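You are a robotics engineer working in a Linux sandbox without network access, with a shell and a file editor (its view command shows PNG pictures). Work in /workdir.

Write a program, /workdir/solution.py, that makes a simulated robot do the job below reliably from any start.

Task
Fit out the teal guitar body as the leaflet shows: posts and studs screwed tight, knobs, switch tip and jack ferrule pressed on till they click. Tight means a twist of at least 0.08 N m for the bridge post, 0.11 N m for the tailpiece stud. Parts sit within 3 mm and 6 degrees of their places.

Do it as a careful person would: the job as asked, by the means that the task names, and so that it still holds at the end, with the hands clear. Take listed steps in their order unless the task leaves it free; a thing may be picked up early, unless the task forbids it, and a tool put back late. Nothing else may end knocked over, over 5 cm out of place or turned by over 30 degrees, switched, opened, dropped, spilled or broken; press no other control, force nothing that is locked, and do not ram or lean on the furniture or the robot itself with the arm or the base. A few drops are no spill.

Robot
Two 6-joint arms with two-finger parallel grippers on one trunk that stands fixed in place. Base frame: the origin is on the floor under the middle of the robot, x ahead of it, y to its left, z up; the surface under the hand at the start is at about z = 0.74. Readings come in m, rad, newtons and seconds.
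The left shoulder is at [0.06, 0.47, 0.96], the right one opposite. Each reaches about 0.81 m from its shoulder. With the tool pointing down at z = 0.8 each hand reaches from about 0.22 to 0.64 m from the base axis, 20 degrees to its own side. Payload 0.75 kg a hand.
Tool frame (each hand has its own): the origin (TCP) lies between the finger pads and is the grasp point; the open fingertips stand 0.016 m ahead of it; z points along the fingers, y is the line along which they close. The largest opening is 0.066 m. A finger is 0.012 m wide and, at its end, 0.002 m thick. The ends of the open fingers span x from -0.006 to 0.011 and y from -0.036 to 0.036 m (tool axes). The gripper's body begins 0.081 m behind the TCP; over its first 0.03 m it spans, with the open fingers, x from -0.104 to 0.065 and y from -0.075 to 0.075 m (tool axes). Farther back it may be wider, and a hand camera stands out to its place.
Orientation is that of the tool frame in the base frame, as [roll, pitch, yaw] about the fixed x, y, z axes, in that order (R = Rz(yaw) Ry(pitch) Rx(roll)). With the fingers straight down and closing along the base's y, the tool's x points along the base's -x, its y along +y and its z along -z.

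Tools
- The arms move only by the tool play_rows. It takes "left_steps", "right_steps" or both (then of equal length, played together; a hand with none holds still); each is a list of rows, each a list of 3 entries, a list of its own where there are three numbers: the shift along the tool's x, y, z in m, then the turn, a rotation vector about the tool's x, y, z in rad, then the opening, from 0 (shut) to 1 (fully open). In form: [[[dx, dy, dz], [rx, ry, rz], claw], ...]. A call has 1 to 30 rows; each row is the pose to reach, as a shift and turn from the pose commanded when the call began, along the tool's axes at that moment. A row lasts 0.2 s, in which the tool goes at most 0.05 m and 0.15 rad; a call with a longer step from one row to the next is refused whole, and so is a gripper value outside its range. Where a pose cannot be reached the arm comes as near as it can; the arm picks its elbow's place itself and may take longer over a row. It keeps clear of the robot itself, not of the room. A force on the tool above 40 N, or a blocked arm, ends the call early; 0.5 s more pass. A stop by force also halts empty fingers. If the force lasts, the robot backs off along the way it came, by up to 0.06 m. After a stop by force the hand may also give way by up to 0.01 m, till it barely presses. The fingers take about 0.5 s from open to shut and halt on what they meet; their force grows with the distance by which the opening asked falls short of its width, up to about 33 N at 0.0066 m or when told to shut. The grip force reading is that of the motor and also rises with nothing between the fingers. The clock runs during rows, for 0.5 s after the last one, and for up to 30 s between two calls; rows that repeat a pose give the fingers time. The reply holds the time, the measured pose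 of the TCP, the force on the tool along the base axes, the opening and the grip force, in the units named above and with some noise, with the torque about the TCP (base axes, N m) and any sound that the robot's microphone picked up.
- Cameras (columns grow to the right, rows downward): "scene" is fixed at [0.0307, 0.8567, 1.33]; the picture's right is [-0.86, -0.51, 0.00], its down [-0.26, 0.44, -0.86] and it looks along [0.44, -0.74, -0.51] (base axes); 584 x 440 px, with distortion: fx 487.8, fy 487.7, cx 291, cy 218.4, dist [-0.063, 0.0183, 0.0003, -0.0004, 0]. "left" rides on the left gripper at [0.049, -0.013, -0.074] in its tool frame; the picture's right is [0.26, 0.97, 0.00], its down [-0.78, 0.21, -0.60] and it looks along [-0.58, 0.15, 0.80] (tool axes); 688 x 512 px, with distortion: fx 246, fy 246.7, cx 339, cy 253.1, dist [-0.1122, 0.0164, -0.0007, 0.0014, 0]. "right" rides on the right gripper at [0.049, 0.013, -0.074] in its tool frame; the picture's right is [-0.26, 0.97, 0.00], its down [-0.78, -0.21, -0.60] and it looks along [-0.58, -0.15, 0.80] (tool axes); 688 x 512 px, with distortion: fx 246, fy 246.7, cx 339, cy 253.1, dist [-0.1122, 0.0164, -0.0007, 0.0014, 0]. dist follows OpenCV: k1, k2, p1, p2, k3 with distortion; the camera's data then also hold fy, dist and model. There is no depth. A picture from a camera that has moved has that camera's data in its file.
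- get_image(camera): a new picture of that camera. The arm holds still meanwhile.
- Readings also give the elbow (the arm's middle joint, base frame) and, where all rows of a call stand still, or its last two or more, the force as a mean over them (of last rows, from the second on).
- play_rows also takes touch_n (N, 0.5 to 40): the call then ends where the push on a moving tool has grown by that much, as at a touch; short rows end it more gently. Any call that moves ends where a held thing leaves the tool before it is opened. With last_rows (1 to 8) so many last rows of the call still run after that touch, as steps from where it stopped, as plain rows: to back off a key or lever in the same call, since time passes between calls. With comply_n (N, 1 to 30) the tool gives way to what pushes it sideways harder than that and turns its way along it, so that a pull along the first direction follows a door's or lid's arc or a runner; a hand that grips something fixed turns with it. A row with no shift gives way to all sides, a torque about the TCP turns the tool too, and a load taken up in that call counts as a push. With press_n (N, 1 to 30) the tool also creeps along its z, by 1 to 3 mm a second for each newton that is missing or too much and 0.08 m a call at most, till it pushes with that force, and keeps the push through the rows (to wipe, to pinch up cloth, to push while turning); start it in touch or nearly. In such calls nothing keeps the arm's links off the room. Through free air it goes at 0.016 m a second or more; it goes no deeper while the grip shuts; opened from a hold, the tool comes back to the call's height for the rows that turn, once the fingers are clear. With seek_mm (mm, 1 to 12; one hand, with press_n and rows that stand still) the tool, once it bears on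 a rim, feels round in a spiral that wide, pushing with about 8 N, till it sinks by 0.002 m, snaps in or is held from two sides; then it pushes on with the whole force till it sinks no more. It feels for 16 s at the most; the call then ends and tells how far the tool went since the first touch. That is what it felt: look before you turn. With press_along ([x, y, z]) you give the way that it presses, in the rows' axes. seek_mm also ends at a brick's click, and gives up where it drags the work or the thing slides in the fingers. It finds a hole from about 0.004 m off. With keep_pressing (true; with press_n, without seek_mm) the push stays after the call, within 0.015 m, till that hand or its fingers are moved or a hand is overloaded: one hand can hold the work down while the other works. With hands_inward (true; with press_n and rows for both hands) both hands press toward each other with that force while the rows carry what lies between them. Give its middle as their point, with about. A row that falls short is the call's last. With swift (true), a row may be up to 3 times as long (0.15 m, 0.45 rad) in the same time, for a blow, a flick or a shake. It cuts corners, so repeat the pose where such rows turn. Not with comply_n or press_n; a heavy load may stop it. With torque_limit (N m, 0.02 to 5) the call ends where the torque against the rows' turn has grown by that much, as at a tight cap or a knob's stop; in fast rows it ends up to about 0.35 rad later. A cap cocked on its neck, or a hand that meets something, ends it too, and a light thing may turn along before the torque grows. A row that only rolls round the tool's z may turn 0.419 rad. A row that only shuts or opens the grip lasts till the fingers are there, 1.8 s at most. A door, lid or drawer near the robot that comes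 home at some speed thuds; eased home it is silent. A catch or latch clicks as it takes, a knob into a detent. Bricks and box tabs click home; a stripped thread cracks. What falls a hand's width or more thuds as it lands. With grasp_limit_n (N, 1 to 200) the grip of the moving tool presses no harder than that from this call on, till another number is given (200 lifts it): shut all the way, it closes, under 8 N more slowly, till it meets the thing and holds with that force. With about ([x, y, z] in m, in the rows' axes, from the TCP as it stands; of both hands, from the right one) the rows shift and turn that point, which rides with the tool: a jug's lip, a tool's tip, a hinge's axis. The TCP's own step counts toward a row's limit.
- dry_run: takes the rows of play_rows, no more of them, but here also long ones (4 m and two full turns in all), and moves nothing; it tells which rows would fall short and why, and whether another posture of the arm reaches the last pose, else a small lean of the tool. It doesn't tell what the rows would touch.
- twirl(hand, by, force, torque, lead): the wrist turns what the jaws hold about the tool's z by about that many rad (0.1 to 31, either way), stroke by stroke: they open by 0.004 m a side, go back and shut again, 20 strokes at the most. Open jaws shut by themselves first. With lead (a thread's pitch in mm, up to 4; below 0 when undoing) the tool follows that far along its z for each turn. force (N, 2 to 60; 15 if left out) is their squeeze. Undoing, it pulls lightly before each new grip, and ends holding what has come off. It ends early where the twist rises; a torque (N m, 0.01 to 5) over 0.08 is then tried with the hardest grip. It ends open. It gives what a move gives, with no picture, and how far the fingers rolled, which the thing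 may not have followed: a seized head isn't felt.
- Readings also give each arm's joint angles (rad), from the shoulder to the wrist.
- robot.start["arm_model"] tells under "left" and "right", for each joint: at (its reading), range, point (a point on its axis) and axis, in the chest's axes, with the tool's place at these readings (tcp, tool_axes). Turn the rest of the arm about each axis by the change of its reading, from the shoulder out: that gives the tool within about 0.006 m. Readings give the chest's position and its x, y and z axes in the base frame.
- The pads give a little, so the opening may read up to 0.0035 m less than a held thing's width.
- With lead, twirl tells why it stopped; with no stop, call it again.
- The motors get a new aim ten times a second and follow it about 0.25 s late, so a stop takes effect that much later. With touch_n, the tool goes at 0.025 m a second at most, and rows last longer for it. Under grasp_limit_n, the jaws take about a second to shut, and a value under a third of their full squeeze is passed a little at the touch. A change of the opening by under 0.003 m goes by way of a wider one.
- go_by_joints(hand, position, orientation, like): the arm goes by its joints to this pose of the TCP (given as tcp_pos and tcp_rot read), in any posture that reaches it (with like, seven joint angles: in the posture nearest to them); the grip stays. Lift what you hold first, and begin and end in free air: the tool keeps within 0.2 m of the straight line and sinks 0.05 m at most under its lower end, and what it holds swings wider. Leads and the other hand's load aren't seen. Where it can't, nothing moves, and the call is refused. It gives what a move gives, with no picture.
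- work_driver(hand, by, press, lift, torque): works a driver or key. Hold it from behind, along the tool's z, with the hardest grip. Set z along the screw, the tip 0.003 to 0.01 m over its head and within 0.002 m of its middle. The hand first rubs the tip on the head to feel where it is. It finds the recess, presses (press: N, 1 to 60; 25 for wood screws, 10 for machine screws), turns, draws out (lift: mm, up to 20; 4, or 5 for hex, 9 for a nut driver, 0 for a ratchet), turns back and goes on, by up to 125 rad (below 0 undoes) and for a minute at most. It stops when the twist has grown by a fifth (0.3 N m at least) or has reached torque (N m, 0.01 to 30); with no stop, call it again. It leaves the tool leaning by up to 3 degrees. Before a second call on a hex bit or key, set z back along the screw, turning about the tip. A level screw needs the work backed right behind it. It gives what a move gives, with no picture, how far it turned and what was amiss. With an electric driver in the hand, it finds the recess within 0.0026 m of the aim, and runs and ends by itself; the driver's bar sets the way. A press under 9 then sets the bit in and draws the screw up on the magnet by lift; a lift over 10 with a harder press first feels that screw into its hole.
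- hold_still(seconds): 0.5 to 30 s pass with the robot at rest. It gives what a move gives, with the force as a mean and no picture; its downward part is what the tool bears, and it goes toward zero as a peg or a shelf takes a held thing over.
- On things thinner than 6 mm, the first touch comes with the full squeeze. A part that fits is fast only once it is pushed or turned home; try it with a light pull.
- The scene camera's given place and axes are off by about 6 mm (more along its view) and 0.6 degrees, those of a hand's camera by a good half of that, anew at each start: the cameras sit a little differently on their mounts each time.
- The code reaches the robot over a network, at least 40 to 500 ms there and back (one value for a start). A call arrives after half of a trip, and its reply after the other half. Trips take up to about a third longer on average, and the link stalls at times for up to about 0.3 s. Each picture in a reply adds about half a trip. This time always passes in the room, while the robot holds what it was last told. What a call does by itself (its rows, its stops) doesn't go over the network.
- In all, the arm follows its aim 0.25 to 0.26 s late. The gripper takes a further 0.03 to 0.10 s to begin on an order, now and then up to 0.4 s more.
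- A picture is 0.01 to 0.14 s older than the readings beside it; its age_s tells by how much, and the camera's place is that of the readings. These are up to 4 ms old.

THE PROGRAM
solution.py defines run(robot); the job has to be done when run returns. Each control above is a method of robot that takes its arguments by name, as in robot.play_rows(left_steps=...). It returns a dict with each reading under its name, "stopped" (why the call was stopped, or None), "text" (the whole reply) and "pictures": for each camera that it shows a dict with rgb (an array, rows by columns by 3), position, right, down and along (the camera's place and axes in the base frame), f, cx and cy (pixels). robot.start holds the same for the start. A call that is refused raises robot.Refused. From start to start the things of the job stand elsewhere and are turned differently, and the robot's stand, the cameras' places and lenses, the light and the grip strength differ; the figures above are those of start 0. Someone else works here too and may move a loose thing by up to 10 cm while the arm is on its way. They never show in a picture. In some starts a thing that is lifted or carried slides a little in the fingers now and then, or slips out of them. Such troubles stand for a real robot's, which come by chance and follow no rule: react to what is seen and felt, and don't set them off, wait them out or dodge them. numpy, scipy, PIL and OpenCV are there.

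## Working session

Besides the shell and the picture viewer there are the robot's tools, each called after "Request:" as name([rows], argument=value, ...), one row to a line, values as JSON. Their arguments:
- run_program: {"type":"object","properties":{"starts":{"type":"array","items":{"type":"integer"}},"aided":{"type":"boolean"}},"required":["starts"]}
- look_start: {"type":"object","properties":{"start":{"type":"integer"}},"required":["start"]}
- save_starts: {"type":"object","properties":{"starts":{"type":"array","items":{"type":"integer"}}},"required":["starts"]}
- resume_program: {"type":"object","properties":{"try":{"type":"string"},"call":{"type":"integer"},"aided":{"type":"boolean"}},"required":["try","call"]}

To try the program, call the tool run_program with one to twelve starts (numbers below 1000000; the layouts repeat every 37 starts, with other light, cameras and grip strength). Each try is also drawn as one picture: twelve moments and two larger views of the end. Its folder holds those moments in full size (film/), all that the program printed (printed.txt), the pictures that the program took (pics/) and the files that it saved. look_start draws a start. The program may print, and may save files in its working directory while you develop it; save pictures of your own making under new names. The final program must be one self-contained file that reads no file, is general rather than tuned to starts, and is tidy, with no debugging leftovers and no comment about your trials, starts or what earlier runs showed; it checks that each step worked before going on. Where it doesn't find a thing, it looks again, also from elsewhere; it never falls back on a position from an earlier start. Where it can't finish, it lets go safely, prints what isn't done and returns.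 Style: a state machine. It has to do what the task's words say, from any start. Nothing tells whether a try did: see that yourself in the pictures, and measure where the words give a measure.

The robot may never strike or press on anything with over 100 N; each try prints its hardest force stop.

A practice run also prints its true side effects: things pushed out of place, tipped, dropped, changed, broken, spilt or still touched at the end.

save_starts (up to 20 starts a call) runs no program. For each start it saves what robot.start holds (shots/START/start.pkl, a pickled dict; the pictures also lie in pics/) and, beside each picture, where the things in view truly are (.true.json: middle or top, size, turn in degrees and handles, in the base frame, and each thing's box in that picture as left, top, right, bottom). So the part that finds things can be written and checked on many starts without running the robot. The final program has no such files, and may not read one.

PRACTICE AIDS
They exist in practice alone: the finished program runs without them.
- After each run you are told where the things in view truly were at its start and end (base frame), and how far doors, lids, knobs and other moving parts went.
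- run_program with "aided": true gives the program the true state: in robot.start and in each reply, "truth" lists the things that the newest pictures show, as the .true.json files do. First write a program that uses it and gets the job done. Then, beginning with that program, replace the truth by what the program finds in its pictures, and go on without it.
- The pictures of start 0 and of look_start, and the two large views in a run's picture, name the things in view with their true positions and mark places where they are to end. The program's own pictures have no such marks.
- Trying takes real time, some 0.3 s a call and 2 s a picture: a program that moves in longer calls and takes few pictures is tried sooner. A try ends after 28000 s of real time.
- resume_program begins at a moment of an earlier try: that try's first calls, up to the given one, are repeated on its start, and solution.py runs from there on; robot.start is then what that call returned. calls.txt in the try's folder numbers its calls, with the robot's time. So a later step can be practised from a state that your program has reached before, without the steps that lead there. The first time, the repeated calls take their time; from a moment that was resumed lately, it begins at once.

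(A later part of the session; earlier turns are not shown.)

```bash
cd /workdir/dev; cat src/g_plan.py; cat build.py devlog.py y2.py
```

```text
# ---------------------------------------------------------------- the way of a part to its seat

SPARE = 11 * MM     # by how much the fingers open beyond a part's width


@dataclass
class Grasp:
    tool: np.ndarray    # the tool's pose in the part's frame
    width: float
    cost: float
    seats: bool


def grasp_on(kind, grip, pitch, roll=0.0, skew=0.0):
    """The tool leans about the line on which it closes by the pitch, and across it by the roll."""
    axes = rot_z(grip.heading + skew) @ rot_x(roll) @ rot_y(pitch) @ DOWN
    along_pad = FINGER_OFFSET - (kind.height < 4 * MM) * np.clip(20 * axes[2, 0], -3, 3) * MM
    tool = frame((np.array(grip.point) + 3 * UP) * MM, axes) @ frame((-along_pad * (not grip.spins), 0, 3 * MM - FINGERTIP))
    half = (grip.width * MM + SPARE) / 2
    lowest = apply(tool, PAD_END + list(product((-4.9 * MM, 4.9 * MM), (-half, half), [0])))[:, 2].min()
    floor = min(grip.point[2], 3) if roll else grip.point[2]
    tool = shifted(tool, UP * (floor * MM - lowest))
    bite = kind.height - apply(tool, PAD_END)[2] - abs(np.sin(roll)) * grip.width * MM / 2
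    cost = grip.cost + 1.5 * bool(roll or skew) + 12 * (roll ** 2 + skew ** 2) + (np.inf if roll and bite < 3 * MM else 0)
    return Grasp(tool, grip.width * MM, cost, grip.seats and not (roll or skew))


def grasps_on(kind):
    pitches = np.radians(np.arange(-88, 89, 4) if kind.rests else np.arange(-48, 49, 4))
    slants = np.radians([0, -11, 11, -22, 22] if kind.period == np.pi else [0])
    grasps = [grasp_on(kind, *choice) for choice in product(kind.grips, pitches, slants, slants)]
    return [grasp for grasp in grasps if grasp.cost < np.inf]


class Route:
    """The places where a part can be set down and taken anew, each with the cost of going on from there."""

    REGRASP, HOPELESS = 4.0, 25.0

    def __init__(self, bench, part, step):
        self.bench, self.kind, self.relief = bench, part.kind, bench.relief(but=part)
        grasps = grasps_on(part.kind)
        taking = self.costs(part.pose, grasps) + [grasp.cost for grasp in grasps]
        handy = set(np.argsort(taking.min(0))[:70]) | {n for n, grasp in enumerate(grasps) if grasp.seats}
        self.grasps, self.taking = [grasps[n] for n in sorted(handy)], taking[:, sorted(handy)]
        self.places = [bench.body @ step.seat(), *self.stages(part)]
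        self.leaving = np.array([self.costs(place, self.grasps) for place in self.places])
        self.leaving[0] += [0 if grasp.seats else np.inf for grasp in self.grasps]
        self.onward = np.r_[0, np.full(len(self.places) - 1, np.inf)]
        retaking = self.leaving[1:] + [grasp.cost for grasp in self.grasps] + self.REGRASP
        for _ in range(3):
            self.onward[1:] = (retaking + self.remainder()).min((1, 2))

    def remainder(self):
        """For each arm and grasp, the cost of the best way on."""
        return (self.leaving + self.onward[:, None, None]).min(0)

    def stages(self, part):
        """Free level places in the middle, where both hands reach, and on the part's own side."""
        body, kind = self.bench.body, self.kind
        spots = np.array([(body[0, 3] + x, y, 0) for x in np.arange(-0.17, 0.1, 0.008) for y in np.arange(-0.44, 0.44, 0.008)])
        spots[:, 2] = self.bench.floors(spots)
        rough = self.bench.relief(but=part)
        for hollow in BODY.hollows:
            rough.add(apply(body, hollow) + 2 * MM * UP)
        rests = [spun(yaw) for yaw in np.arange(0, kind.period or 0.1, np.pi / 6)]
        if tilt_of(part.pose) > 0.5 and kind.rests:
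            lying = kind.resting(np.radians(min(kind.rests, key=lambda tilt: abs(tilt - 75))))
            rests += [spun(yaw) @ lying for yaw in np.arange(8) * np.pi / 4]
        for rest in rests:
            poses = np.tile(rest, (len(spots), 1, 1))
            poses[:, :3, 3] += spots
            footprint = np.r_[kind.filling[:60], np.concatenate(list(kind.shape.solids(np.eye(4))))]
            footprint = apply(inverse(rest), apply(rest, footprint) * (1, 1, 0))
            poses = poses[rough.depths(footprint, poses)[:, 2] < 0.7 * MM]
            for anchor, count in (((0.37, 0), 3), ((0.42, 0.3 * np.sign(part.pose[1, 3])), 2)):
                near = poses[np.argsort(norm((poses[:, :2, 3] - anchor) * (0.6, 1), axis=1))]
                for _ in range(count if kind.period else 2 * count):
                    yield from near[:1]
                    near = near[norm(near[:, :2, 3] - near[:1, :2, 3], axis=1) > 30 * MM]

    def ease(self, arm, tools, opening):
        """The cost of each of an array of tool poses."""
        costs = arm.strain(tools) + 6 * np.arccos(np.clip(-tools[..., 2, 2], -1, 1)) ** 2
        if not self.kind.period:
            costs[abs(tools[..., 2, 1]) > 0.2] = np.inf
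        fine = costs < self.HOPELESS
        if fine.any():
            costs[fine] += self.relief.cost(hand_points(opening), tools[fine])
        return costs

    def costs(self, pose, grasps):
        """For each arm and grasp, the cost of holding the part at a pose."""
        tools = pose @ self.kind.turns[:, None] @ np.array([grasp.tool for grasp in grasps])
        widths, costs = np.array([grasp.width for grasp in grasps]), np.zeros((2, len(grasps)))
        for (n, arm), width in product(enumerate(self.bench.arms), set(widths)):
            costs[n, widths == width] = self.ease(arm, tools[:, widths == width], width + SPARE).min(0)
        return costs

    def best_turn(self, arm, pose, tool, opening):
        """The cost of the easiest among the part's equal poses, and the turn to it."""
        costs = self.ease(arm, pose @ self.kind.turns @ tool, opening)
        return costs.min(), self.kind.turns[costs.argmin()]

    def first_grasp(self):
        """The arm and the grasp to begin with, and the cost of the whole way."""
        costs = self.taking + self.remainder()
        arm, grasp = np.unravel_index(costs.argmin(), costs.shape)
        return self.bench.arms[arm], self.grasps[grasp], costs.min()

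    def destination(self, arm, hold, seats):
        """The number of the best place for the part as it is held, and its turn there."""
        options = [self.best_turn(arm, place, inverse(hold), arm.gap + SPARE) for place in self.places]
        costs = np.array([cost for cost, _ in options]) + self.onward
        best = costs[1:].argmin() + 1
        if seats and costs[0] <= costs[best] + 1:
            best = 0
        return best, options[best][1]

    def stroke(self, pose, grip):
        """The arm, the grasp and the falling angles with which a screw at a pose is best turned clockwise."""
        angles, options = -np.arange(0, 4 * np.pi, np.pi / 24), []
        turns = np.array([spun(angle) for angle in angles])
        for arm, pitch in product(self.bench.arms, np.radians(np.arange(-32, 33, 4))):
            grasp = grasp_on(self.kind, grip, pitch)
            fine = self.ease(arm, pose @ turns @ grasp.tool, grasp.width + SPARE) < self.HOPELESS
            for first, last in np.flatnonzero(np.diff(np.r_[0, fine, 0])).reshape(-1, 2):
                options.append((min(last - first, 16) - 25 * abs(pitch), arm, grasp, angles[first:last]))
        return max(options, key=lambda option: option[0])[1:]


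import sys,glob,pickle,base64
# usage: build.py [extra.py ...] [run:call]   |  build.py final
src=''.join(open(f).read() for f in sorted(glob.glob('/workdir/dev/src/*.py')))
if sys.argv[1:]!=['final']:
    src+=open('/workdir/dev/devlog.py').read()
    for a in sys.argv[1:]:
        if ':' in a:
            r,c=a.split(':'); S=pickle.load(open(f'/workdir/runs/{r}/snaps.pkl','rb')); print('resume at',S[int(c)][0])
            src+='RESUME = %r\n'%base64.b64encode(pickle.dumps((int(c),*S[int(c)])))
        else: src+=open(a).read()
open('/workdir/solution.py','w').write(src); compile(src,'solution.py','exec')


# ---- development hooks
import pickle, time, traceback, builtins, io, base64, zlib
np.set_printoptions(linewidth=200, suppress=True, precision=1)
_out = open('out.txt', 'w')
def print(*a, **k): builtins.print(*a, **k, file=_out, flush=True)
U = np.array([1e3] * 3 + [57.3] * 3)
KINDS = {k.name: k for ks in Bench.SIDES.values() for k in ks}
RESUME = None
class Log:
    def __init__(s, robot): s.r = robot; s.L = []; s.Refused = robot.Refused; s.start = robot.start; s.last = robot.start; s.tag = ''; s.npic = 0; s.n0 = 0; s.snaps = {}
    @property
    def n(s): return s.n0 + len(s.L)
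    def __getattr__(s, n):
        def f(**k):
            t = time.time(); r = getattr(s.r, n)(**k)
            rr = dict(r, pictures={a: {c: d for c, d in b.items() if c != 'rgb'} for a, b in r.get('pictures', {}).items()})
            s.L.append(dict(name=n, n=s.n + 1, args=k, reply=rr, wall=time.time() - t, tag=s.tag, before={a: b for a, b in s.last.items() if a not in ('pictures', 'text', 'arm_model', 'truth')}, notes=[]))
            if 'left_tcp_pos' in r: s.last = r
            else: s.npic += 1
            extra = [l for l in r['text'].split('\n') if not l.startswith(('left_', 'right_', 'chest', 'time', 'left joints allow', 'right joints allow', 'stops so far')) and l.strip() and n != 'get_image' and 'truth' not in l]
            if extra: print('   !#%d %s:' % (s.n, n), ' / '.join(extra)[:500].replace('; the commanded pose is now the measured one', ';M'))
            return r
        return f
    def note(s, **k):
        if s.L: s.L[-1]['notes'].append(k)
    def save(s): pickle.dump(s.L, open('log.pkl', 'wb')); pickle.dump(s.snaps, open('snaps.pkl', 'wb'))
class Pk(pickle.Pickler):
    def persistent_id(s, o):
        if isinstance(o, Kind): return ('k', o.name)
        if isinstance(o, Step): return ('s', ALL.index(o))
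        if isinstance(o, Log): return ('r', 0)
        if isinstance(o, Route): return ('n', 0)
        if isinstance(o, type) and globals().get(o.__name__) is o and o.__module__ == Job.__module__: return ('c', o.__name__)
class Up(pickle.Unpickler):
    def persistent_load(s, p): return {'k': lambda v: KINDS[v], 's': lambda v: ALL[v], 'r': lambda v: LOG, 'n': lambda v: None, 'c': lambda v: globals()[v]}[p[0]](p[1])
ALL = list(LEAFLET)
def snap(job):
    job.bench.readings.pop('pictures', None); job.bench.readings.pop('truth', None); b = io.BytesIO(); Pk(b).dump(job); return zlib.compress(b.getvalue())
def wrap(cls, name, after):
    f = getattr(cls, name)
    def g(self, *a, **k):
        r = f(self, *a, **k); after(self, r, *a, **k); return r
    setattr(cls, name, g)
def wrap_state(st):
    f = getattr(Job, st.name.lower())
    def g(self):
        LOG.snaps.setdefault(LOG.n, (st.name, snap(self))); LOG.tag = st.name
        if st.name != 'NEXT_STEP': print(' %s #%d t%.0f' % (st.name, LOG.n, LOG.last['time']))
        r = f(self)
        if st.name == 'NEXT_STEP' and r.name == 'PLAN': print('STEP', ALL.index(self.step), self.step.kind.name, '#%d t%.0f' % (LOG.n, LOG.last['time'])); LOG.save()
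        if st.name == 'SURVEY': print('  body', self.bench.calibration.state[:4] * U[:4])
        if st.name == 'VERIFY' and hasattr(self, 'verdict'): print('  VERDICT %.2f' % self.verdict[0].support, self.verdict[1] * U)
        return r
    setattr(Job, st.name.lower(), g)
def lean(T): return np.degrees(np.arccos(np.clip(-T[2, 2], -1, 1)))
def hooks():
    global search_shape
    for st in State:
        if st.name != 'END': wrap_state(st)
    wrap(Bench, 'look', lambda s, r, arm, **k: LOG.note(camera=r.camera, T=arm.pose, gap=arm.gap, body=s.body, parts=[(p.kind.name, p.pose, bool(p.step)) for p in s.parts]))
    _learn = Calibration.learn
    def learn(s, arm, read, seen, info):
        d = (s.body() @ inverse(seen) - s.true_pose(arm, read))[:3, 3] / MM; _learn(s, arm, read, seen, info); print('   cal#%d' % LOG.n, d)
    Calibration.learn = learn
    _ss = search_shape
    def search_shape(shots, shape, pose, *a, **k):
        f = _ss(shots, shape, pose, *a, **k); nm = [n for n, kk in KINDS.items() if kk.shape.table is shape.table]
        print('   fit#%d %.2f' % (LOG.n, f.support), twist_between(pose, f.pose) * U); LOG.note(kind=nm[0] if nm else None, pose=f.pose, guess=pose, support=f.support); return f
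    _si = Bench.sightings
    def sightings(s, shots, patch, kind, floor, tilt):
        r = sorted(_si(s, shots, patch, kind, floor, tilt), key=lambda v: -v[0])
        if r and r[0][0] > .5: print('   see', kind.name, floor, tilt, ' '.join('%.2f(%d,%d)' % (m, *(p.middle[:2] / MM)) for m, p in r[:3]))
        return r
    Bench.sightings = sightings
    wrap(Route, 'first_grasp', lambda s, r: print('   plan', r[0].name, 'cost %.1f gcost %.1f lean %.0f seats %d' % (r[2], r[1].cost, lean(r[1].tool), r[1].seats), apply(r[1].tool, PAD_END) / MM, 'places', len(s.places)))
    wrap(Route, 'destination', lambda s, r, arm, hold, seats: print('   dest', r[0], s.places[r[0]][:3, 3] / MM, 'tilt %.0f lean %.0f cost %.1f + %.1f stretch %.3f' % (np.degrees(tilt_of(s.places[r[0]])), lean(s.places[r[0]] @ r[1] @ inverse(hold)), s.best_turn(arm, s.places[r[0]], inverse(hold), arm.gap + SPARE)[0], s.onward[r[0]], arm.linkage.stretch(s.places[r[0]] @ r[1] @ inverse(hold)))))
    def show(tag): return lambda s, r, *a, **k: print('    %s%s' % (tag, np.array(a, float)), (s.error() * U)[[0, 1, 2, 5]], 'F', s.arm.reading('contact_force').round().astype(int))
    wrap(Load, 'sink', show('sink')); wrap(Load, 'stir', show('stir'))
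    wrap(Arm, 'settle', lambda s, r, pose, *a: print('    settle#%d' % LOG.n, s.miss(pose)[:3] / MM))
    wrap(Arm, 'grip', lambda s, r, o, **k: o < MM and print('    gap %.1f' % (s.gap / MM), s.reading('grip_force')))
    wrap(Arm, 'travel', lambda s, r, goal, *a: print('    travel#%d' % LOG.n, s.miss(goal)[:3] / MM, 'gap %.1f' % (s.gap / MM)))
def run(robot):
    global LOG
    LOG = Log(robot); t = time.time(); hooks(); job = None
    try:
        if RESUME:
            LOG.n0, st, blob = pickle.loads(base64.b64decode(RESUME)); job = Up(io.BytesIO(zlib.decompress(blob))).load()
            job.bench.readings.update({k: v for k, v in robot.start.items() if k != 'pictures'}); resumed(job)
            if st not in ('NEXT_STEP', 'PLAN', 'SEARCH', 'WITHDRAW'): job.route = Route(job.bench, job.part, job.step)
            job.run(State[st])
        else: job = Job(LOG); job.run()
    except Exception: print(traceback.format_exc()[-1500:]); builtins.print(traceback.format_exc()[-400:])
    finally:
        LOG.save(); m = 'calls %d pics %d sim %.0f wall %.0f cpu %.0f left %s' % (LOG.n, LOG.npic, LOG.last['time'], time.time() - t, time.process_time(), [ALL.index(s) for s in job.steps_left()] if job else '?'); print(m); builtins.print(m)
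def resumed(job): pass
def truth(job):
    r = LOG.get_image(camera=job.arm.name); c = (job.bench.body @ job.step.seat())[:2, 3]
    T = [t for t in r.get('truth') or [] if t['name'] == job.step.kind.name and norm(np.array(t['middle'][:2]) - c) < .03]
    return T and {k: v for k, v in T[0].items() if k not in ('name', 'size', 'box', 'in_picture')}
def screw(self):
    step, load, b = self.step, self.load, self.bench
    load.sink(-7, 1); load.let_go(); h = load.height() - 30
    S = b.look(self.arm); f = search_shape([S], step.kind.shape.above(6), b.body @ step.seat(-5), looseness((.3, .3, 2), 2), .7); h = (f.pose[2, 3] - FACE) / MM; print('   height', h, truth(self))
    a, g, ang = self.route.stroke(b.body @ step.seat(), step.turning); self.use(a); print('   stroke', a.name, lean(g.tool), np.degrees(ang[[0, -1]]))
    if len(ang) > 25: ang = ang[(len(ang) - 25) // 2:][:25]
    tool = lambda t, dz=0: b.body @ step.seat(h + dz) @ spun(t) @ g.tool
    a.opening = g.width + SPARE; a.travel(tool(ang[0], 22), b.relief(), hand_points(a.opening), .015); b.look(a); a.settle(tool(ang[0]), .0008, .001)
    hard = 0
    for k in range(16):
        F = (12, 12, 12, 20, 200, 200)[hard]
        off = a.miss(tool(ang[0]))[:3]; a.grip(0, grasp_limit_n=F); o = []
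        for part in np.array_split(ang[1:], 3):
            a.play([a.aim(tool(t), 1) for t in part]); o.append('%s T%.2f F%s' % (-a.miss(tool(part[-1]))[[0, 1, 2, 5]] * U[:4], a.reading('wrist_torque')[2], a.reading('contact_force').round().astype(int)))
        a.grip(g.width + SPARE, grasp_limit_n=200); tr = truth(self); print('    S', k, F, ' '.join(o), tr)
        if tr:
            h = (tr['middle'][2] - FACE - step.kind.height / 2) / MM; turn = [v for kk, v in tr.items() if 'turn' in kk][0]
            if k and abs(wrapped(np.radians(turn - last))) < .3 or hard: hard += 1
            last = turn
        if hard > 5: break
        a.play([a.aim(tool(t)) for t in ang[::-1][1:]])
    a.rise(.03)
    return State.VERIFY
Job.screw = screw
_sv = Job.survey
def survey(self):
    r = _sv(self); y = self.bench.body[1, 3]
    LEAFLET[:] = [ALL[i] for i in (0, 2, 3)] if abs(y - .125) < .01 or y < .029 else ALL[6:]
    return r
Job.survey = survey
```

```bash
cd /workdir/dev; cat src/h_job.py
```

```text
# ---------------------------------------------------------------- a part in the hand

class Load:
    """A held part on its way down to a target. Heights are those of its base over the target, in mm."""

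    def __init__(self, bench, arm, part):
        self.bench, self.arm, self.part = bench, arm, part
        self.hold = inverse(arm.pose) @ part.pose
        self.target, self.offset, self.gap = np.eye(4), np.zeros(6), 0.0

    def lost(self):
        self.part.pose = self.arm.pose @ self.hold
        return self.arm.gap < max(1.5 * MM, min(self.gap - 6 * MM, 0.6 * self.gap))

    def goal(self, height):
        return shifted(self.bench.body @ self.target @ inverse(self.hold), UP * height * MM)

    def error(self):
        """The twist from the target to the part's base."""
        return -self.arm.miss(self.goal(0), self.hold[:3, 3])

    def height(self):
        return self.error()[2] / MM

    def off_centre(self):
        """How far the part's ends lie beside their places, in mm."""
        error, kind = self.error(), self.part.kind
        return (norm(error[:2]) + abs(error[5]) * kind.radius * 0.8 * bool(kind.period)) / MM

    def command(self, height, push=0.0, aside=0.0):
        return self.arm.aim(shifted(twisted(self.goal(height), self.offset), aside), push)

    def sink(self, height, push=0.0):
        return self.arm.slide(self.command(height, push), step=4 * MM)

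    def line_up(self, *heights):
        for height in heights:
            self.sink(height)
            self.offset -= 0.55 * (self.error() - np.eye(6)[2] * height * MM) * (1, 1, 1, 0, 0, 1)
            self.offset = np.clip(self.offset, -0.006, 0.006)

    def stir(self, top, bottom, radius, push):
        """Bears down while the aim goes round a small circle, beginning on the shoulder's side."""
        x, y, _ = -self.arm.linkage.wrist(self.arm.pose)
        circle = around(radius * MM, 6) @ rot_z(np.arctan2(y, x) - 2).T
        heights = np.maximum(np.linspace(top, bottom - (top - bottom) * 0.4, 8)[1:], bottom)
        self.arm.slide(*(self.command(height, push, aside) for height, aside in zip(heights, [*circle, 0])))

    def work_down(self, top, bottom, rounds=2):
        """Feels the part from one height down to another; tells whether it got there."""
        for n in range(rounds):
            self.stir(bottom if n else top, bottom - 0.8, 0.8 + 0.8 * n, 1 + n)
            if self.height() < bottom:
                return True
            self.offset -= 0.7 * self.error() * (1, 1, 0, 0, 0, 1)
        return False

    def inspect(self):
        """Looks how the part lies in the fingers; returns the twist from how it was thought to lie, or None."""
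        arm, kind = self.arm, self.part.kind
        self.part.pose = arm.pose @ self.hold
        self.bench.calibration.loosen_body(0.5 * MM)
        shot = self.bench.look(arm)
        tool = arm.pose
        prior = looseness((2, 0.6, 2), (4, 6, 3), tool[:3, :3])
        fit = search_shape([shot], kind.shape, tool @ self.hold, prior, 0.85 * kind.support, 30, apply(tool, PAD_END))
        if fit.support < 0.55 * kind.support:
            return None
        before, self.hold, self.part.pose = self.hold, inverse(tool) @ fit.pose, fit.pose
        return twist_between(before, self.hold)

    def let_go(self):
        arm = self.arm
        self.part.pose = tidied(self.part.kind, arm.pose @ self.hold)
        arm.grip(arm.gap + SPARE)
        arm.rise(30 * MM, 8 * MM)


# ---------------------------------------------------------------- the job

class State(Enum):
    SURVEY = auto()
    NEXT_STEP = auto()
    SEARCH = auto()
    PLAN = auto()
    APPROACH = auto()
    TAKE = auto()
    CARRY = auto()
    SET_DOWN = auto()
    INSERT = auto()
    PRESS = auto()
    SCREW = auto()
    VERIFY = auto()
    WITHDRAW = auto()
    END = auto()


class Job:
    """The state machine. Each state is the method of its name, which returns the next state."""

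    MOST_GRASPS, MOST_INSERTIONS = 12, 8

    def __init__(self, robot):
        self.robot, self.bench = robot, Bench(robot)
        self.arm = self.step = self.part = self.route = self.grasp = self.turn = self.load = None
        self.last_seen = None
        self.grasps = self.insertions = self.searches = 0

    def run(self, state=State.SURVEY):
        while state is not State.END:
            state = getattr(self, state.name.lower())()

    def steps_left(self):
        return [step for step in LEAFLET if all(part.step is not step for part in self.bench.parts)]

    def park(self, arm):
        if arm.pose[2, 3] < FACE + 70 * MM:
            arm.rise(FACE + 90 * MM - arm.pose[2, 3], 40 * MM)
        arm.swing(arm.over((0.32, 0.38 * arm.side, 0.94)))

    def use(self, arm):
        if self.arm not in (None, arm):
            self.park(self.arm)
        self.arm = arm

    def view(self, point, yaw=None, lean=0.0, **options):
        self.arm.swing(self.arm.over(point, yaw, lean))
        return self.bench.look(self.arm, **options)

    def calibrate(self, arm):
        """Finds the hand's camera and the arm's errors; returns the shots of the body."""
        side = arm.side
        for x, y in ((0.5, 0.4), (0.42, 0.25), (0.56, 0.5)):
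            arm.swing(arm.over((x, y * side, 0.92)))
            if arm.find_mount():
                break
        for x, y in ((0.36, 0.11), (0.4, 0.06), (0.36, 0.2)):
            arm.swing(arm.over((x, 0.03 + y * side, 0.98)))
            if self.bench.find_body(arm):
                y = np.clip((self.bench.body[1, 3] - 0.05) * side + 0.08, 0.05, 0.3) * side
                return [self.view(point, yaw * side, reaches=(9, 6, 4, 3, 2, 1.5))
                        for point, yaw in (((0.44, y, 0.93), -1.5), ((0.42, y, 0.9), 0.6))]
        return []

    def sweep(self, y=0.36, yaw=None):
        """Shots of the arm's side of the table, and the patch that they cover."""
        side = self.arm.side
        shots = [self.view((x, y * side, 0.94), yaw, lean) for x, lean in ((0.32, 0), (0.44, 0), (0.56, 0), (0.65, 0.35))]
        return shots, Patch((0.22, min(0, 0.66 * side)), (0.82, max(0.05, 0.72 * side)))

    def survey(self):
        bench, overview = self.bench, []
        self.park(bench.arms[1])
        for arm in bench.arms:
            self.use(arm)
            body_shots = self.calibrate(arm)
            if not body_shots:
                print("The guitar body was not found.")
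                return State.WITHDRAW
            shots, patch = self.sweep()
            overview += body_shots + shots[2:]
            shots = [shot.without([apply(bench.body, BODY.rim * MM)], 1) for shot in shots + body_shots]
            for kind in bench.SIDES[arm.name]:
                bench.search(shots, patch, kind, [kind.shelf])
                if kind is GUARD and not bench.missing(GUARD):
                    bench.fixtures += TRAY.solids(bench.parts[-1].pose)
        bench.add_leaflet(overview)
        return State.NEXT_STEP

    def next_step(self):
        if not self.steps_left():
            return State.WITHDRAW
        self.step, self.last_seen, self.grasps, self.searches = self.steps_left()[0], None, 0, 0
        return State.PLAN

    def miss_part(self):
        """Forgets a part that is no longer where it was."""
        self.bench.parts.remove(self.part)
        self.last_seen, self.searches = self.part.pose, 0
        return State.SEARCH

    def search(self):
        """Looks for the step's part, first where it was seen last and then everywhere."""
        bench, kind = self.bench, self.step.kind
        self.searches += 1 + (self.searches == 0 and self.last_seen is None)
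        if self.searches > 7:
            print(f"No {kind.name} was found.")
            return State.WITHDRAW
        self.arm.opening = FULL_GAP
        self.arm.rise(max(0, FACE + 90 * MM - self.arm.pose[2, 3]), 30 * MM)
        if self.searches == 1:
            shots, patch = self.views_around(self.last_seen[:2, 3])
        else:
            home = kind in bench.SIDES["right"]
            self.use(bench.arms[home != (self.searches in (4, 7))])
            if self.searches in (3, 4):
                shots, patch = self.views_around(bench.body[:2, 3] - (0.08, 0.04 - 0.1 * self.arm.side))
            else:
                shots, patch = self.sweep(*{5: (0.27, 0.5), 6: (0.48, -0.5)}.get(self.searches, ()))
        missing = bench.missing(kind)
        bench.search(shots, patch, kind, list(dict.fromkeys([kind.shelf, TABLE, FACE])))
        return State.PLAN if bench.missing(kind) < missing else State.SEARCH

    def views_around(self, spot):
        arm, shots = self.arm, []
        for shift in ((0.03, -0.05), (0.08, 0.02), (-0.02, 0.04)):
            point = np.array([*(spot + shift), 0.92])
            point[0] = np.clip(point[0], 0.28, 0.65)
            beyond = norm((point - arm.linkage.shoulder)[:2]) - 0.56
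            shots.append(self.view(point, lean=np.clip(beyond / arm.linkage.HAND, 0, 0.5)))
        return shots, Patch(spot - 0.17, spot + 0.17)

    def plan(self):
        loose = [part for part in self.bench.parts if part.kind is self.step.kind and not part.step]
        if not loose:
            return State.SEARCH
        self.part = min(loose, key=lambda part: apart(part.pose, self.bench.body @ self.step.seat()))
        self.route = Route(self.bench, self.part, self.step)
        arm, self.grasp, cost = self.route.first_grasp()
        self.grasps += 1
        if self.grasps > self.MOST_GRASPS or cost == np.inf:
            print(f"The {self.step.kind.name} could not be brought to its place.")
            return State.WITHDRAW
        self.turn = self.route.best_turn(arm, self.part.pose, self.grasp.tool, self.grasp.width + SPARE)[1]
        self.use(arm)
        return State.APPROACH

    def approach(self):
        arm, part = self.arm, self.part
        tool = part.pose @ self.turn @ self.grasp.tool
        clearance = np.concatenate(part.solids())[:, 2].max() - apply(tool, PAD_END)[2] + 16 * MM
        arm.opening = min(FULL_GAP, self.grasp.width + 24 * MM)
        arm.travel(shifted(tool, UP * clearance), self.bench.relief(), hand_points(arm.opening), 22 * MM)
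        seen_twice = self.last_seen is not None and apart(self.last_seen, part.pose) < 8 * MM
        if self.bench.confirm(self.bench.look(arm), part) or seen_twice:
            return State.TAKE
        return self.miss_part()

    def take(self):
        arm, part, width = self.arm, self.part, self.grasp.width
        tool = part.pose @ self.turn @ self.grasp.tool
        arm.opening = min(FULL_GAP, width + SPARE)
        above = arm.miss(tool)[2] * -1 - 14 * MM
        arm.settle(shifted(tool, UP * above), 2 * MM, 6 * MM, 3)
        arm.settle(tool, 0.9 * MM, 0.9 * MM)
        self.load = load = Load(self.bench, arm, part)
        arm.grip(0, grasp_limit_n=200)
        load.gap, self.insertions = arm.gap, 0
        if abs(arm.gap + MM - width) > (3 if self.grasp.seats else 8) * MM or arm.gap < 3 * MM:
            if self.last_seen is not None and arm.gap < 3 * MM:
                self.bench.decoys.append(copy(part))
            arm.grip(width + SPARE)
            arm.rise(40 * MM)
            return self.miss_part()
        load.hold[1, 3] -= (load.hold @ self.turn @ self.grasp.tool)[1, 3]
        return State.CARRY

    def carry(self):
        """Brings the part over its seat or a place to set it down, and looks at it there."""
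        arm, load, route, step = self.arm, self.load, self.route, self.step
        for _ in range(3):
            number, turn = route.destination(arm, load.hold, self.grasp.seats and self.insertions < self.MOST_INSERTIONS)
            load.target = (inverse(self.bench.body) @ route.places[number] if number else step.seat(0)) @ turn
            load.offset = np.zeros(6)
            points = apply(load.hold, np.r_[step.kind.shape.corners, step.kind.filling[:80]])
            hover = load.goal(9 if number else step.entry + 9)
            hover = shifted(hover, UP * max(0, route.relief.depths(points, hover[None])[0, 0] + 7 * MM))
            arm.travel(hover, route.relief, np.r_[points, hand_points(arm.gap)], 16 * MM)
            if load.lost():
                return self.miss_part()
            change = load.inspect()
            if change is None or norm(change[:3]) < 4 * MM and norm(change[3:]) < 0.1:
                break
        return State.SET_DOWN if number else State.INSERT

    def set_down(self):
        load = self.load
        load.line_up(5, 2)
        for height in (-0.7, -1.7, -3):
            load.sink(height)
            if load.height() < 0.7:
                break
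        if load.lost():
            return self.miss_part()
        load.let_go()
        self.part.pose = tidied(self.step.kind, shifted(self.part.pose, -UP * (self.part.pose - self.bench.body @ load.target)[2, 3]))
        self.last_seen = None
        return State.PLAN

    def insert(self):
        load, step = self.load, self.step
        self.insertions += 1
        inside = max(min(step.entry, 0 if step.fixing is Fixing.SCREWED else np.inf) - 2.2, step.home + 1.7)
        for _ in range(2):
            load.line_up(step.entry + 5, step.entry + 2)
            if step.fixing is Fixing.LAID:
                for _ in range(6):
                    load.sink(-0.8)
                    if load.off_centre() < 0.6:
                        break
                    load.offset -= 0.6 * load.error() * (1, 1, 0, 0, 0, 1)
                entered = load.off_centre() < 0.6
            else:
                entered = load.work_down(step.entry, max(inside, step.entry - 2.2))
                entered = entered and (load.height() < inside or load.work_down(load.height(), inside, 4))
            if load.lost():
                return State.VERIFY
            if entered:
                break
            load.sink(step.entry + 16)
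        else:
            return State.CARRY
        if step.fixing is Fixing.SCREWED:
            return State.SCREW
        load.sink(step.home, 2)
        if step.fixing is Fixing.PRESSED:
            return State.PRESS
        if load.height() > step.home + 1.7:
            load.work_down(step.home, step.home + 1.7, 3)
        load.let_go()
        return State.VERIFY

    def press(self):
        load, step = self.load, self.step
        for push in (6, 10, 14, 18, 22, 26):
            load.sink(step.home, push)
            if "snap" in self.bench.readings["text"]:
                break
        load.sink(step.home, 0)
        load.let_go()
        return State.VERIFY

    def screw(self):
        return State.WITHDRAW

    def verify(self):
        """Looks whether the part sits in its place."""
        bench, step, part = self.bench, self.step, self.part
        self.arm.grip(min(FULL_GAP, self.grasp.width + 26 * MM))
        bench.calibration.loosen_body(1 * MM)
        shot = bench.look(self.arm)
        seat = shifted(bench.body @ self.load.target, UP * step.home * MM)
        shape = step.kind.shape.above(-step.home - 0.5)
        fit = search_shape([shot], shape, seat, looseness((1.5, 1.5, 2), 3), 0.8 * step.kind.support, pivot=apply(seat, step.kind.middle))
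        part.pose, part.step = seat, step
        self.verdict = fit, twist_between(seat, fit.pose)
        return State.NEXT_STEP

    def withdraw(self):
        if self.arm.opening < MM:
            self.arm.grip(self.arm.gap + SPARE)
        self.park(self.arm)
        for step in self.steps_left():
            print(f"Not done: the {step.kind.name}.")
        return State.END


def run(robot):
    Job(robot).run()
```

```bash
cd /workdir/runs; ls; for s in 1 3; do echo == $s; grep -n "STEP 11" -A70 013_start$s/out.txt | cut -c1-170; done; echo == 2; grep -n "STEP 10" -A50 013_start2/out.txt | cut -c1-170; head -c 1500 ../shots/1/pics/*scene.true.json
```

```text
002_start1
003_start0
004_start0
005_start0
006_start0
006_start1
007_start0
007_start1
008_start1
008_start2
008_start3
008_start5
008_start6
008_start8
009_start1
009_start3
009_start5
010_start1
011_start1
011_start5
012_start2
012_start5
013_start1
013_start2
013_start3
013_start5
013_start8
== 1
311:STEP 11 jack ferrule #256 t417
312- PLAN #256 t417
313-   plan left cost 0.0 gcost 0.0 lean 0 seats 1 [ 0.  0. 14.] places 11
314- APPROACH #256 t417
315-    travel#257 [-2.   0.7 -2.6] gap 44.4
316-   fit#258 0.78 [ 1.8  3.4 -0.4 -0.   0.  -0. ]
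317- TAKE #258 t422
318-    settle#259 [-0.3  1.3 -0.9]
319-    settle#261 [-0.4 -0.7  0.5]
320-    gap 17.6 31.0
321- CARRY #262 t426
322-   dest 0 [411.6 216.9 773.5] tilt 0 lean 0 cost 0.0 + 0.0 stretch 0.439
323-    travel#263 [-1.4  0.2 -0.3] gap 17.6
324-   cal#264 [ 0.5 -0.6  0.1]
325-   fit#264 0.71 [-0.1 -0.2  2.4 -1.3 -1.6  0. ]
326- INSERT #264 t429
327-    sink[5.] [-1.2  1.6  2.7 -0.1] F [-6  5  1]
328-    sink[2.] [-1.1  1.6  1.6 -0.1] F [-6  5  1]
329-    stir[ 0.  -3.   0.8  1. ] [-0.3 -0.5 -4.4  0.1] F [-4  5  1]
330-    sink[-11.5   2. ] [ 0.2 -0.2 -9.7  0. ] F [-3  3  8]
331- PRESS #268 t435
332-    sink[-11.5   6. ] [ 0.3 -0.1 -9.8  0.1] F [-5  4 14]
333-    sink[-11.5  10. ] [ 0.3 -0.2 -9.9  0.1] F [-3  3 17]
334-    sink[-11.5  14. ] [ 0.3 -0.2 -9.9  0.1] F [-2  3 21]
335-    sink[-11.5  18. ] [  0.3  -0.2 -10.    0.1] F [-3  4 23]
336-    sink[-11.5  22. ] [  0.2  -0.2 -10.    0.2] F [-5  5 24]
337-    sink[-11.5  26. ] [  0.3  -0.2 -10.1   0.2] F [ 2  0 32]
338-    sink[-11.5   0. ] [ 0.3 -0.2 -9.7  0.1] F [ 1  0 11]
339- VERIFY #277 t446
340-   cal#279 [ 0.1 -0.2  0.1]
341-   fit#279 0.83 [-1.1  0.2  1.9 -0.7  0.9  0. ]
342-  VERDICT 0.83 [-1.1  0.2  1.9 -0.7  0.9  0. ]
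343-STEP 12 switch washer #279 t447
344- PLAN #279 t447
345- SEARCH #279 t447
346-   cal#284 [ 0.7 -0.2 -0.4]
347-   cal#286 [ 0.1  0.1 -0.1]
348- SEARCH #288 t455
349-   cal#291 [-0.3 -0.3 -0.2]
350-   cal#293 [0.  0.  0.1]
351-   cal#295 [-0.  -0.1  0. ]
352- SEARCH #295 t462
353-   cal#299 [-0.   0.2 -0.1]
354-   cal#301 [-0.1 -0.5 -0.2]
355-   cal#303 [ 0.2 -0.5 -0.2]
356- SEARCH #303 t470
357-   cal#307 [ 0.2 -0.1  0. ]
358-   cal#309 [-0.1 -0.3  0.2]
359- SEARCH #313 t480
360- SEARCH #322 t490
361-   cal#330 [-0.6  0.6  0.5]
362- SEARCH #332 t501
363-No switch washer was found.
364- WITHDRAW #332 t501
365-Not done: the switch washer.
366-Not done: the switch tip.
367-Not done: the black knob.
368-Not done: the black knob.
369-Not done: the amber knob.
370-Not done: the amber knob.
371-calls 333 pics 67 sim 505 wall 850 cpu 63 left [12, 13, 14, 15, 16, 17]
== 3
155:STEP 11 jack ferrule #125 t212
156- PLAN #125 t212
157-   plan left cost 0.0 gcost 0.0 lean 0 seats 1 [ 0.  0. 14.] places 11
158- APPROACH #125 t212
159-    travel#126 [-2.3  0.9 -1.4] gap 44.3
160-   fit#127 0.16 [-0.2 -0.9 -0.1  0.  -0.  -0. ]
161- SEARCH #127 t216
162-   cal#130 [ 1.  -0.9  0.9]
163-   cal#132 [ 0.1 -0.5  0.1]
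164-   cal#134 [-0.1  0.4 -0.9]
165-   see jack ferrule 0.74 0 1.18(409,260) 0.62(366,346) 0.61(310,233)
166- PLAN #134 t222
167-   plan left cost 0.0 gcost 0.0 lean 0 seats 1 [ 0.  0. 14.] places 11
168- APPROACH #134 t222
169-    travel#135 [-3.2  1.6 -2.3] gap 44.1
170-   fit#136 0.80 [-0.1 -0.3 -1.2 -0.   0.1 -0. ]
171- TAKE #136 t225
172-    settle#137 [ 0.1 -1.  -0.3]
173-    settle#138 [ 0.1 -0.   0.1]
174-    gap 17.6 33.0
175- CARRY #139 t228
176-   dest 0 [411.  169.4 773.5] tilt 0 lean 0 cost 0.0 + 0.0 stretch 0.467
177-    travel#140 [ 0.3  0.5 -0.8] gap 17.6
178-   cal#141 [ 0.2 -0.2 -0.1]
179-   fit#141 0.69 [ 0.5  0.8  2.2  2.  -1.1  0. ]
180- INSERT #141 t231
181-    sink[5.] [ 1.1 -1.6  6.9 -0.2] F [ 1 -1  2]
182-    sink[2.] [ 0.4 -1.1  2.6 -0.1] F [ 0 -1  3]
183-    stir[ 0.  -3.   0.8  1. ] [ 0.6 -1.1 -1.2  0.1] F [-3  3  7]
184-    stir[-2.2 -3.   1.6  2. ] [ 0.7 -1.  -1.4 -0.1] F [-1  2 10]
185-    sink[16.] [-6.4  5.4  0.5 -0.1] F [ 2 -2 -6]
186-    sink[5.] [-3.2  2.5  0.1  0. ] F [ 2 -1  0]
187-    sink[2.] [-3.1  2.5  0.1  0. ] F [-5  5 -1]
188-    stir[ 0.  -3.   0.8  1. ] [-0.2  1.2 -2.1  0.1] F [-3  3  1]
189-    stir[-2.2 -3.   1.6  2. ] [ 0.4  0.9 -4.5  0.1] F [-1  1  0]
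190-    sink[-11.5   2. ] [ 1.1  0.  -9.3  0.1] F [-1  1  5]
191- PRESS #151 t246
192-    sink[-11.5   6. ] [  0.8   0.1 -10.6   0.1] F [-2  2  9]
193-    sink[-11.5  10. ] [  0.8   0.1 -10.7   0.1] F [-4  3 12]
194-    sink[-11.5  14. ] [  0.8   0.1 -10.8   0.1] F [-3  2 18]
195-    sink[-11.5  18. ] [  0.9   0.1 -10.9   0.1] F [ 0  0 22]
196-    sink[-11.5  22. ] [  0.9   0.  -10.9   0.1] F [-1  1 24]
197-    sink[-11.5  26. ] [  0.9  -0.1 -11.    0.1] F [ 2 -2 29]
198-    sink[-11.5   0. ] [  0.7   0.2 -10.5   0.1] F [-8  4  2]
199- VERIFY #160 t257
200-   cal#162 [-0.2 -0.   0. ]
201-   fit#162 0.86 [-0.3 -0.5  1.4 -1.6 -0.1 -0. ]
202-  VERDICT 0.86 [-0.3 -0.5  1.4 -1.6 -0.1 -0. ]
203-STEP 12 switch washer #162 t258
204- PLAN #162 t258
205- SEARCH #162 t258
206-   cal#167 [ 0.8 -0.1 -0.2]
207- SEARCH #171 t265
208-   cal#174 [0.4 0.9 0.2]
209-   cal#176 [-1.4 -2.   0.2]
210-   cal#178 [ 0.1 -0.1 -0.1]
211- SEARCH #178 t272
212-   cal#182 [-0.   0.1 -0.3]
213-   cal#184 [0.1 0.1 0.1]
214-   cal#186 [ 0.1  0.1 -0.1]
215- SEARCH #186 t280
216-   cal#190 [ 0.4 -0.3  0.1]
217- SEARCH #196 t289
218-   see switch washer 0.756 0 0.55(405,309) 0.25(369,361) -0.52(644,599)
219- SEARCH #205 t299
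220-   cal#213 [-0.6  0.1  0.2]
221- SEARCH #215 t309
222-No switch washer was found.
223- WITHDRAW #215 t309
224-Not done: the switch washer.
225-Not done: the switch tip.
== 2
184:STEP 10 pickguard #161 t258
185- PLAN #161 t258
186-   plan left cost 0.3 gcost 0.0 lean 4 seats 1 [-10.4   4.   -0.3] places 61
187- APPROACH #163 t263
188-    travel#164 [ 0.2  0.3 -1.1] gap 62.8
189-   fit#165 0.33 [ 4.3 -0.8  2.1  0.2 -0.1  2.1]
190- SEARCH #165 t266
191-   cal#168 [ 0.9  0.2 -0.1]
192- SEARCH #172 t273
193-   cal#175 [0.4 0.7 0.3]
194-   cal#177 [-0.1  0.1  0.2]
195-   cal#179 [0.4 0.  0.4]
196- SEARCH #181 t282
197-   cal#184 [-0.3  0.4 -0.1]
198-   cal#186 [-0.4 -0.5  0.1]
199-   cal#188 [-0.2  0.2  0. ]
200- SEARCH #188 t293
201-   cal#192 [ 0.1  0.1 -0.1]
202-   cal#194 [-0.2 -0.1 -0.4]
203-   cal#196 [ 0.6 -0.4  0.1]
204- SEARCH #196 t302
205-   cal#200 [ 0.  -0.1  0.2]
206-   cal#202 [ 0.3 -0.2 -0. ]
207-   cal#204 [ 0.4 -0.8  0. ]
208- SEARCH #206 t315
209-   cal#211 [0.3 0.1 0.5]
210-   cal#213 [ 0.2 -0.1  0.1]
211- SEARCH #215 t336
212- SEARCH #225 t355
213-No pickguard was found.
214- WITHDRAW #225 t355
215-Not done: the pickguard.
216-Not done: the jack ferrule.
217-Not done: the switch washer.
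218-Not done: the switch tip.
219-Not done: the black knob.
220-Not done: the black knob.
221-Not done: the amber knob.
222-Not done: the amber knob.
223-calls 226 pics 60 sim 368 wall 539 cpu 104 left [10, 11, 12, 13, 14, 15, 16, 17]
{"time_s": 0.0, "things": [{"name": "neck pickup", "centre": [0.297, -0.235, 0.752], "size": [0.038, 0.07, 0.025], "yaw": 84.0, "tilt": 0, "foot_top_z": [0.74, 0.765], "box": [334, 154, 359, 170]}, {"name": "pickup ring", "centre": [0.463, -0.239, 0.744], "size": [0.047, 0.09, 0.008], "yaw": 95.0, "tilt": 0, "foot_top_z": [0.74, 0.748], "box": [278, 152, 309, 165]}, {"name": "bridge pickup", "centre": [0.346, -0.377, 0.752], "size": [0.038, 0.07, 0.025], "yaw": -130.0, "tilt": 0, "foot_top_z": [0.74, 0.765], "box": [324, 128, 347, 142]}, {"name": "pickup ring", "centre": [0.594, -0.491, 0.744], "size": [0.047, 0.09, 0.008], "yaw": 118.0, "tilt": 0, "foot_top_z": [0.74, 0.748], "box": [252, 103, 278, 117]}, {"name": "guitar bridge", "centre": [0.48, -0.307, 0.746], "size": [0.014, 0.092, 0.013], "yaw": 89.0, "tilt": 0, "foot_top_z": [0.74, 0.753], "box": [277, 141, 306, 148]}, {"name": "tailpiece", "centre": [0.461, -0.4, 0.746], "size": [0.018, 0.102, 0.012], "yaw": -84.0, "tilt": 0, "foot_top_z": [0.74, 0.752], "box": [285, 125, 311, 131]}, {"name": "white pickguard", "centre": [0.573, 0.375, 0.758], "size": [0.154, 0.047, 0.003], "yaw": -90.0, "tilt": 0, "foot_top_z": [0.757, 0.76], "box": [190, 287, 224, 342]}, {"name": "switch washer", "centre": [0.498, 0.43, 0.757], "size": [0.033, 0.033, 0.002], "yaw": -90.0, "tilt": 0, "foot_top_z": [0.756, 0.758], "box": [228, 331, 243, 344]}, {"name": "bridge post", "centre": [0.681, -0.251, 0.754], "size": [0.02, 0.02, 0.029], "yaw"
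```

```bash
cd /workdir/dev; cat util.py common.py; head -40 ../runs/013_start1/out.txt | cut -c1-170
```

```text
import numpy as np, cv2, pickle, json
def K(p): return np.array([[p['f'],0,p['cx']],[0,p.get('fy',p['f']),p['cy']],[0,0,1.]])
def Rc(p): return np.stack([p['right'],p['down'],p['along']],1).astype(float)
def ray(p,uv):
    n=cv2.undistortPointsIter(np.array(uv,float).reshape(-1,1,2),K(p),np.array(p['dist'],float),None,None,(3,50,1e-9)).reshape(-1,2)
    return np.c_[n,np.ones(len(n))]@Rc(p).T
def onz(p,uv,z):
    d=ray(p,uv); c=np.array(p['position']); return c+d*((z-c[2])/d[:,2])[:,None]
def sheet(ims,path='/tmp/a.png',cols=3,scale=1.,labels=None):
    out=[]
    for i,im in enumerate(ims):
        im=np.ascontiguousarray(cv2.resize(im,None,fx=scale,fy=scale,interpolation=cv2.INTER_CUBIC if scale>=1 else cv2.INTER_AREA))
        if im.ndim==2: im=cv2.cvtColor(im,cv2.COLOR_GRAY2RGB)
        if labels is not None:
            cv2.putText(im,str(labels[i]),(3,14),0,0.5,(0,0,0),3); cv2.putText(im,str(labels[i]),(3,14),0,0.5,(255,255,0),1)
        out.append(im)
    H=max(o.shape[0] for o in out); W=max(o.shape[1] for o in out)
    out=[np.pad(o,((0,H-o.shape[0]),(0,W-o.shape[1]),(0,0))) for o in out]
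    while len(out)%cols: out.append(np.zeros_like(out[0]))
    cv2.imwrite(path,np.vstack([np.hstack(out[i:i+cols]) for i in range(0,len(out),cols)])[:,:,::-1])
import glob, os
def load(run):
    d=glob.glob('/workdir/runs/'+run)[0]
    L=pickle.load(open(d+'/log.pkl','rb'))
    fs=sorted((f for f in glob.glob(d+'/pics/*.png') if not os.path.basename(f).startswith('000_')),key=lambda f:int(os.path.basename(f).split('_')[0]))
    G=[l for l in L if l['name']=='get_image']; P=[]
    assert len(G)==len(fs),(len(G),len(fs))
    for l,f in zip(G,fs):
        P.append(dict(list(l['reply']['pictures'].values())[0],rgb=np.ascontiguousarray(cv2.imread(f)[:,:,::-1]),hand=l['args']['camera'],before=l['before'],tag=l['tag'],truth=l['reply'].get('truth'),file=f))
    return L,P
import glob
from util import *
for f in sorted(glob.glob('/workdir/dev/src/*.py')): exec(compile(open(f).read(),f,'exec'))
np.set_printoptions(linewidth=200,suppress=True,precision=2)
def read_pose(r,h): return frame(r[h+'_tcp_pos'],Rotation.from_euler('xyz',r[h+'_tcp_rot']).as_matrix())
def draw(shot,items,scale=2,crop=None,mask=False):
    im=shot.rgb.copy()
    if mask: im[shot.free==0]=im[shot.free==0]//2+np.array([60,0,0],np.uint8)
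    x0,y0=0,0
    if crop is not None:
        x0,y0,x1,y1=[int(v) for v in crop]; im=np.pad(im,((400,400),(400,400),(0,0)))[y0+400:y1+400,x0+400:x1+400]
    im=np.ascontiguousarray(cv2.resize(im,None,fx=scale,fy=scale,interpolation=cv2.INTER_CUBIC))
    for k,(shape,pose) in enumerate(items):
        for u,v in visible_edges(shot,shape,pose)[1]:
            cv2.circle(im,(int(round(((u-x0+.5)*scale-.5)*16)),int(round(((v-y0+.5)*scale-.5)*16))),10 if scale>1.5 else 4,[(255,0,0),(0,255,0),(255,0,255),(0,0,255)][k%4],-1,cv2.LINE_AA,4)
    return im
def blank_fingers(S,T,g): S.free=without_hand(S,T,g).free
 SURVEY #0 t0
   cal#5 [8.6 5.6 2.7]
   cal#7 [-1.5 -3.1 -0.8]
   cal#9 [-0.4 -0.3 -0.3]
   cal#13 [ 1.5 -0.   0.8]
   see pickguard 0.757 0 1.04(568,375) 0.41(279,128) 0.37(269,535)
   see amber knob 0.74 0 1.02(538,522) 0.94(634,322) 0.53(396,461)
   see black knob 0.74 0 1.04(396,461) 0.94(401,320) 0.28(233,362)
   see jack ferrule 0.74 0 1.13(393,404) 0.29(235,360) 0.09(236,575)
   see switch tip 0.74 0 0.91(622,359) 0.46(782,259) 0.42(230,311)
   cal#22 [-6.3  3.1  3. ]
   cal#24 [-1.  -0.5 -0.3]
   cal#26 [-0.1  0.1  0.1]
   cal#30 [ 0.7 -0.4  0.9]
   cal#32 [0.6 0.2 0.2]
   see rack 0.74 0 1.20(575,-309) 0.90(574,-265) 0.87(575,-353)
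   see pickup ring 0.74 0 1.13(464,-234) 1.02(597,-485) 0.44(469,-193)
   see bridge 0.74 0 1.08(482,-302) 0.75(492,-303) -0.46(469,-395)
   see tailpiece 0.74 0 1.14(465,-396) 0.73(442,-398) 0.62(491,-393)
   see black pickup 0.74 0 1.02(349,-374) 0.77(357,-380) 0.77(341,-367)
   see silver pickup 0.74 0 0.98(298,-232) 0.60(284,-230) 0.38(233,-326)
   see bridge post 0.74 0 0.99(645,-359) 0.82(682,-244) -0.30(478,-348)
   see tailpiece stud 0.74 0 1.06(687,-428) 1.02(476,-348) -0.07(683,-48)
  body [461.8  82.7 785.  -89.5]
STEP 6 black pickup #34 t51
 PLAN #34 t51
   plan right cost 2.9 gcost 0.0 lean 24 seats 1 [-0.  -1.2 19.5] places 31
 APPROACH #34 t51
    travel#35 [-1.2  0.3 -0.9] gap 62.0
   fit#36 0.84 [ 0.3  0.7  1.6  0.1  0.2 -0.4]
 TAKE #36 t78
    settle#37 [0.6 1.1 0. ]
    settle#39 [0.  0.1 0.8]
    gap 37.4 30.9
 CARRY #40 t82
   dest 0 [462.3  29.7 770. ] tilt 0 lean 24 cost 1.8 + 0.0 stretch 0.589
    travel#42 [1.  0.4 2.6] gap 37.4
   cal#43 [-0.2 -0.1 -0.1]
   fit#43 0.78 [ 0.2 -0.2 -0.4  0.1 -0.8 -0.2]
 INSERT #43 t93
```

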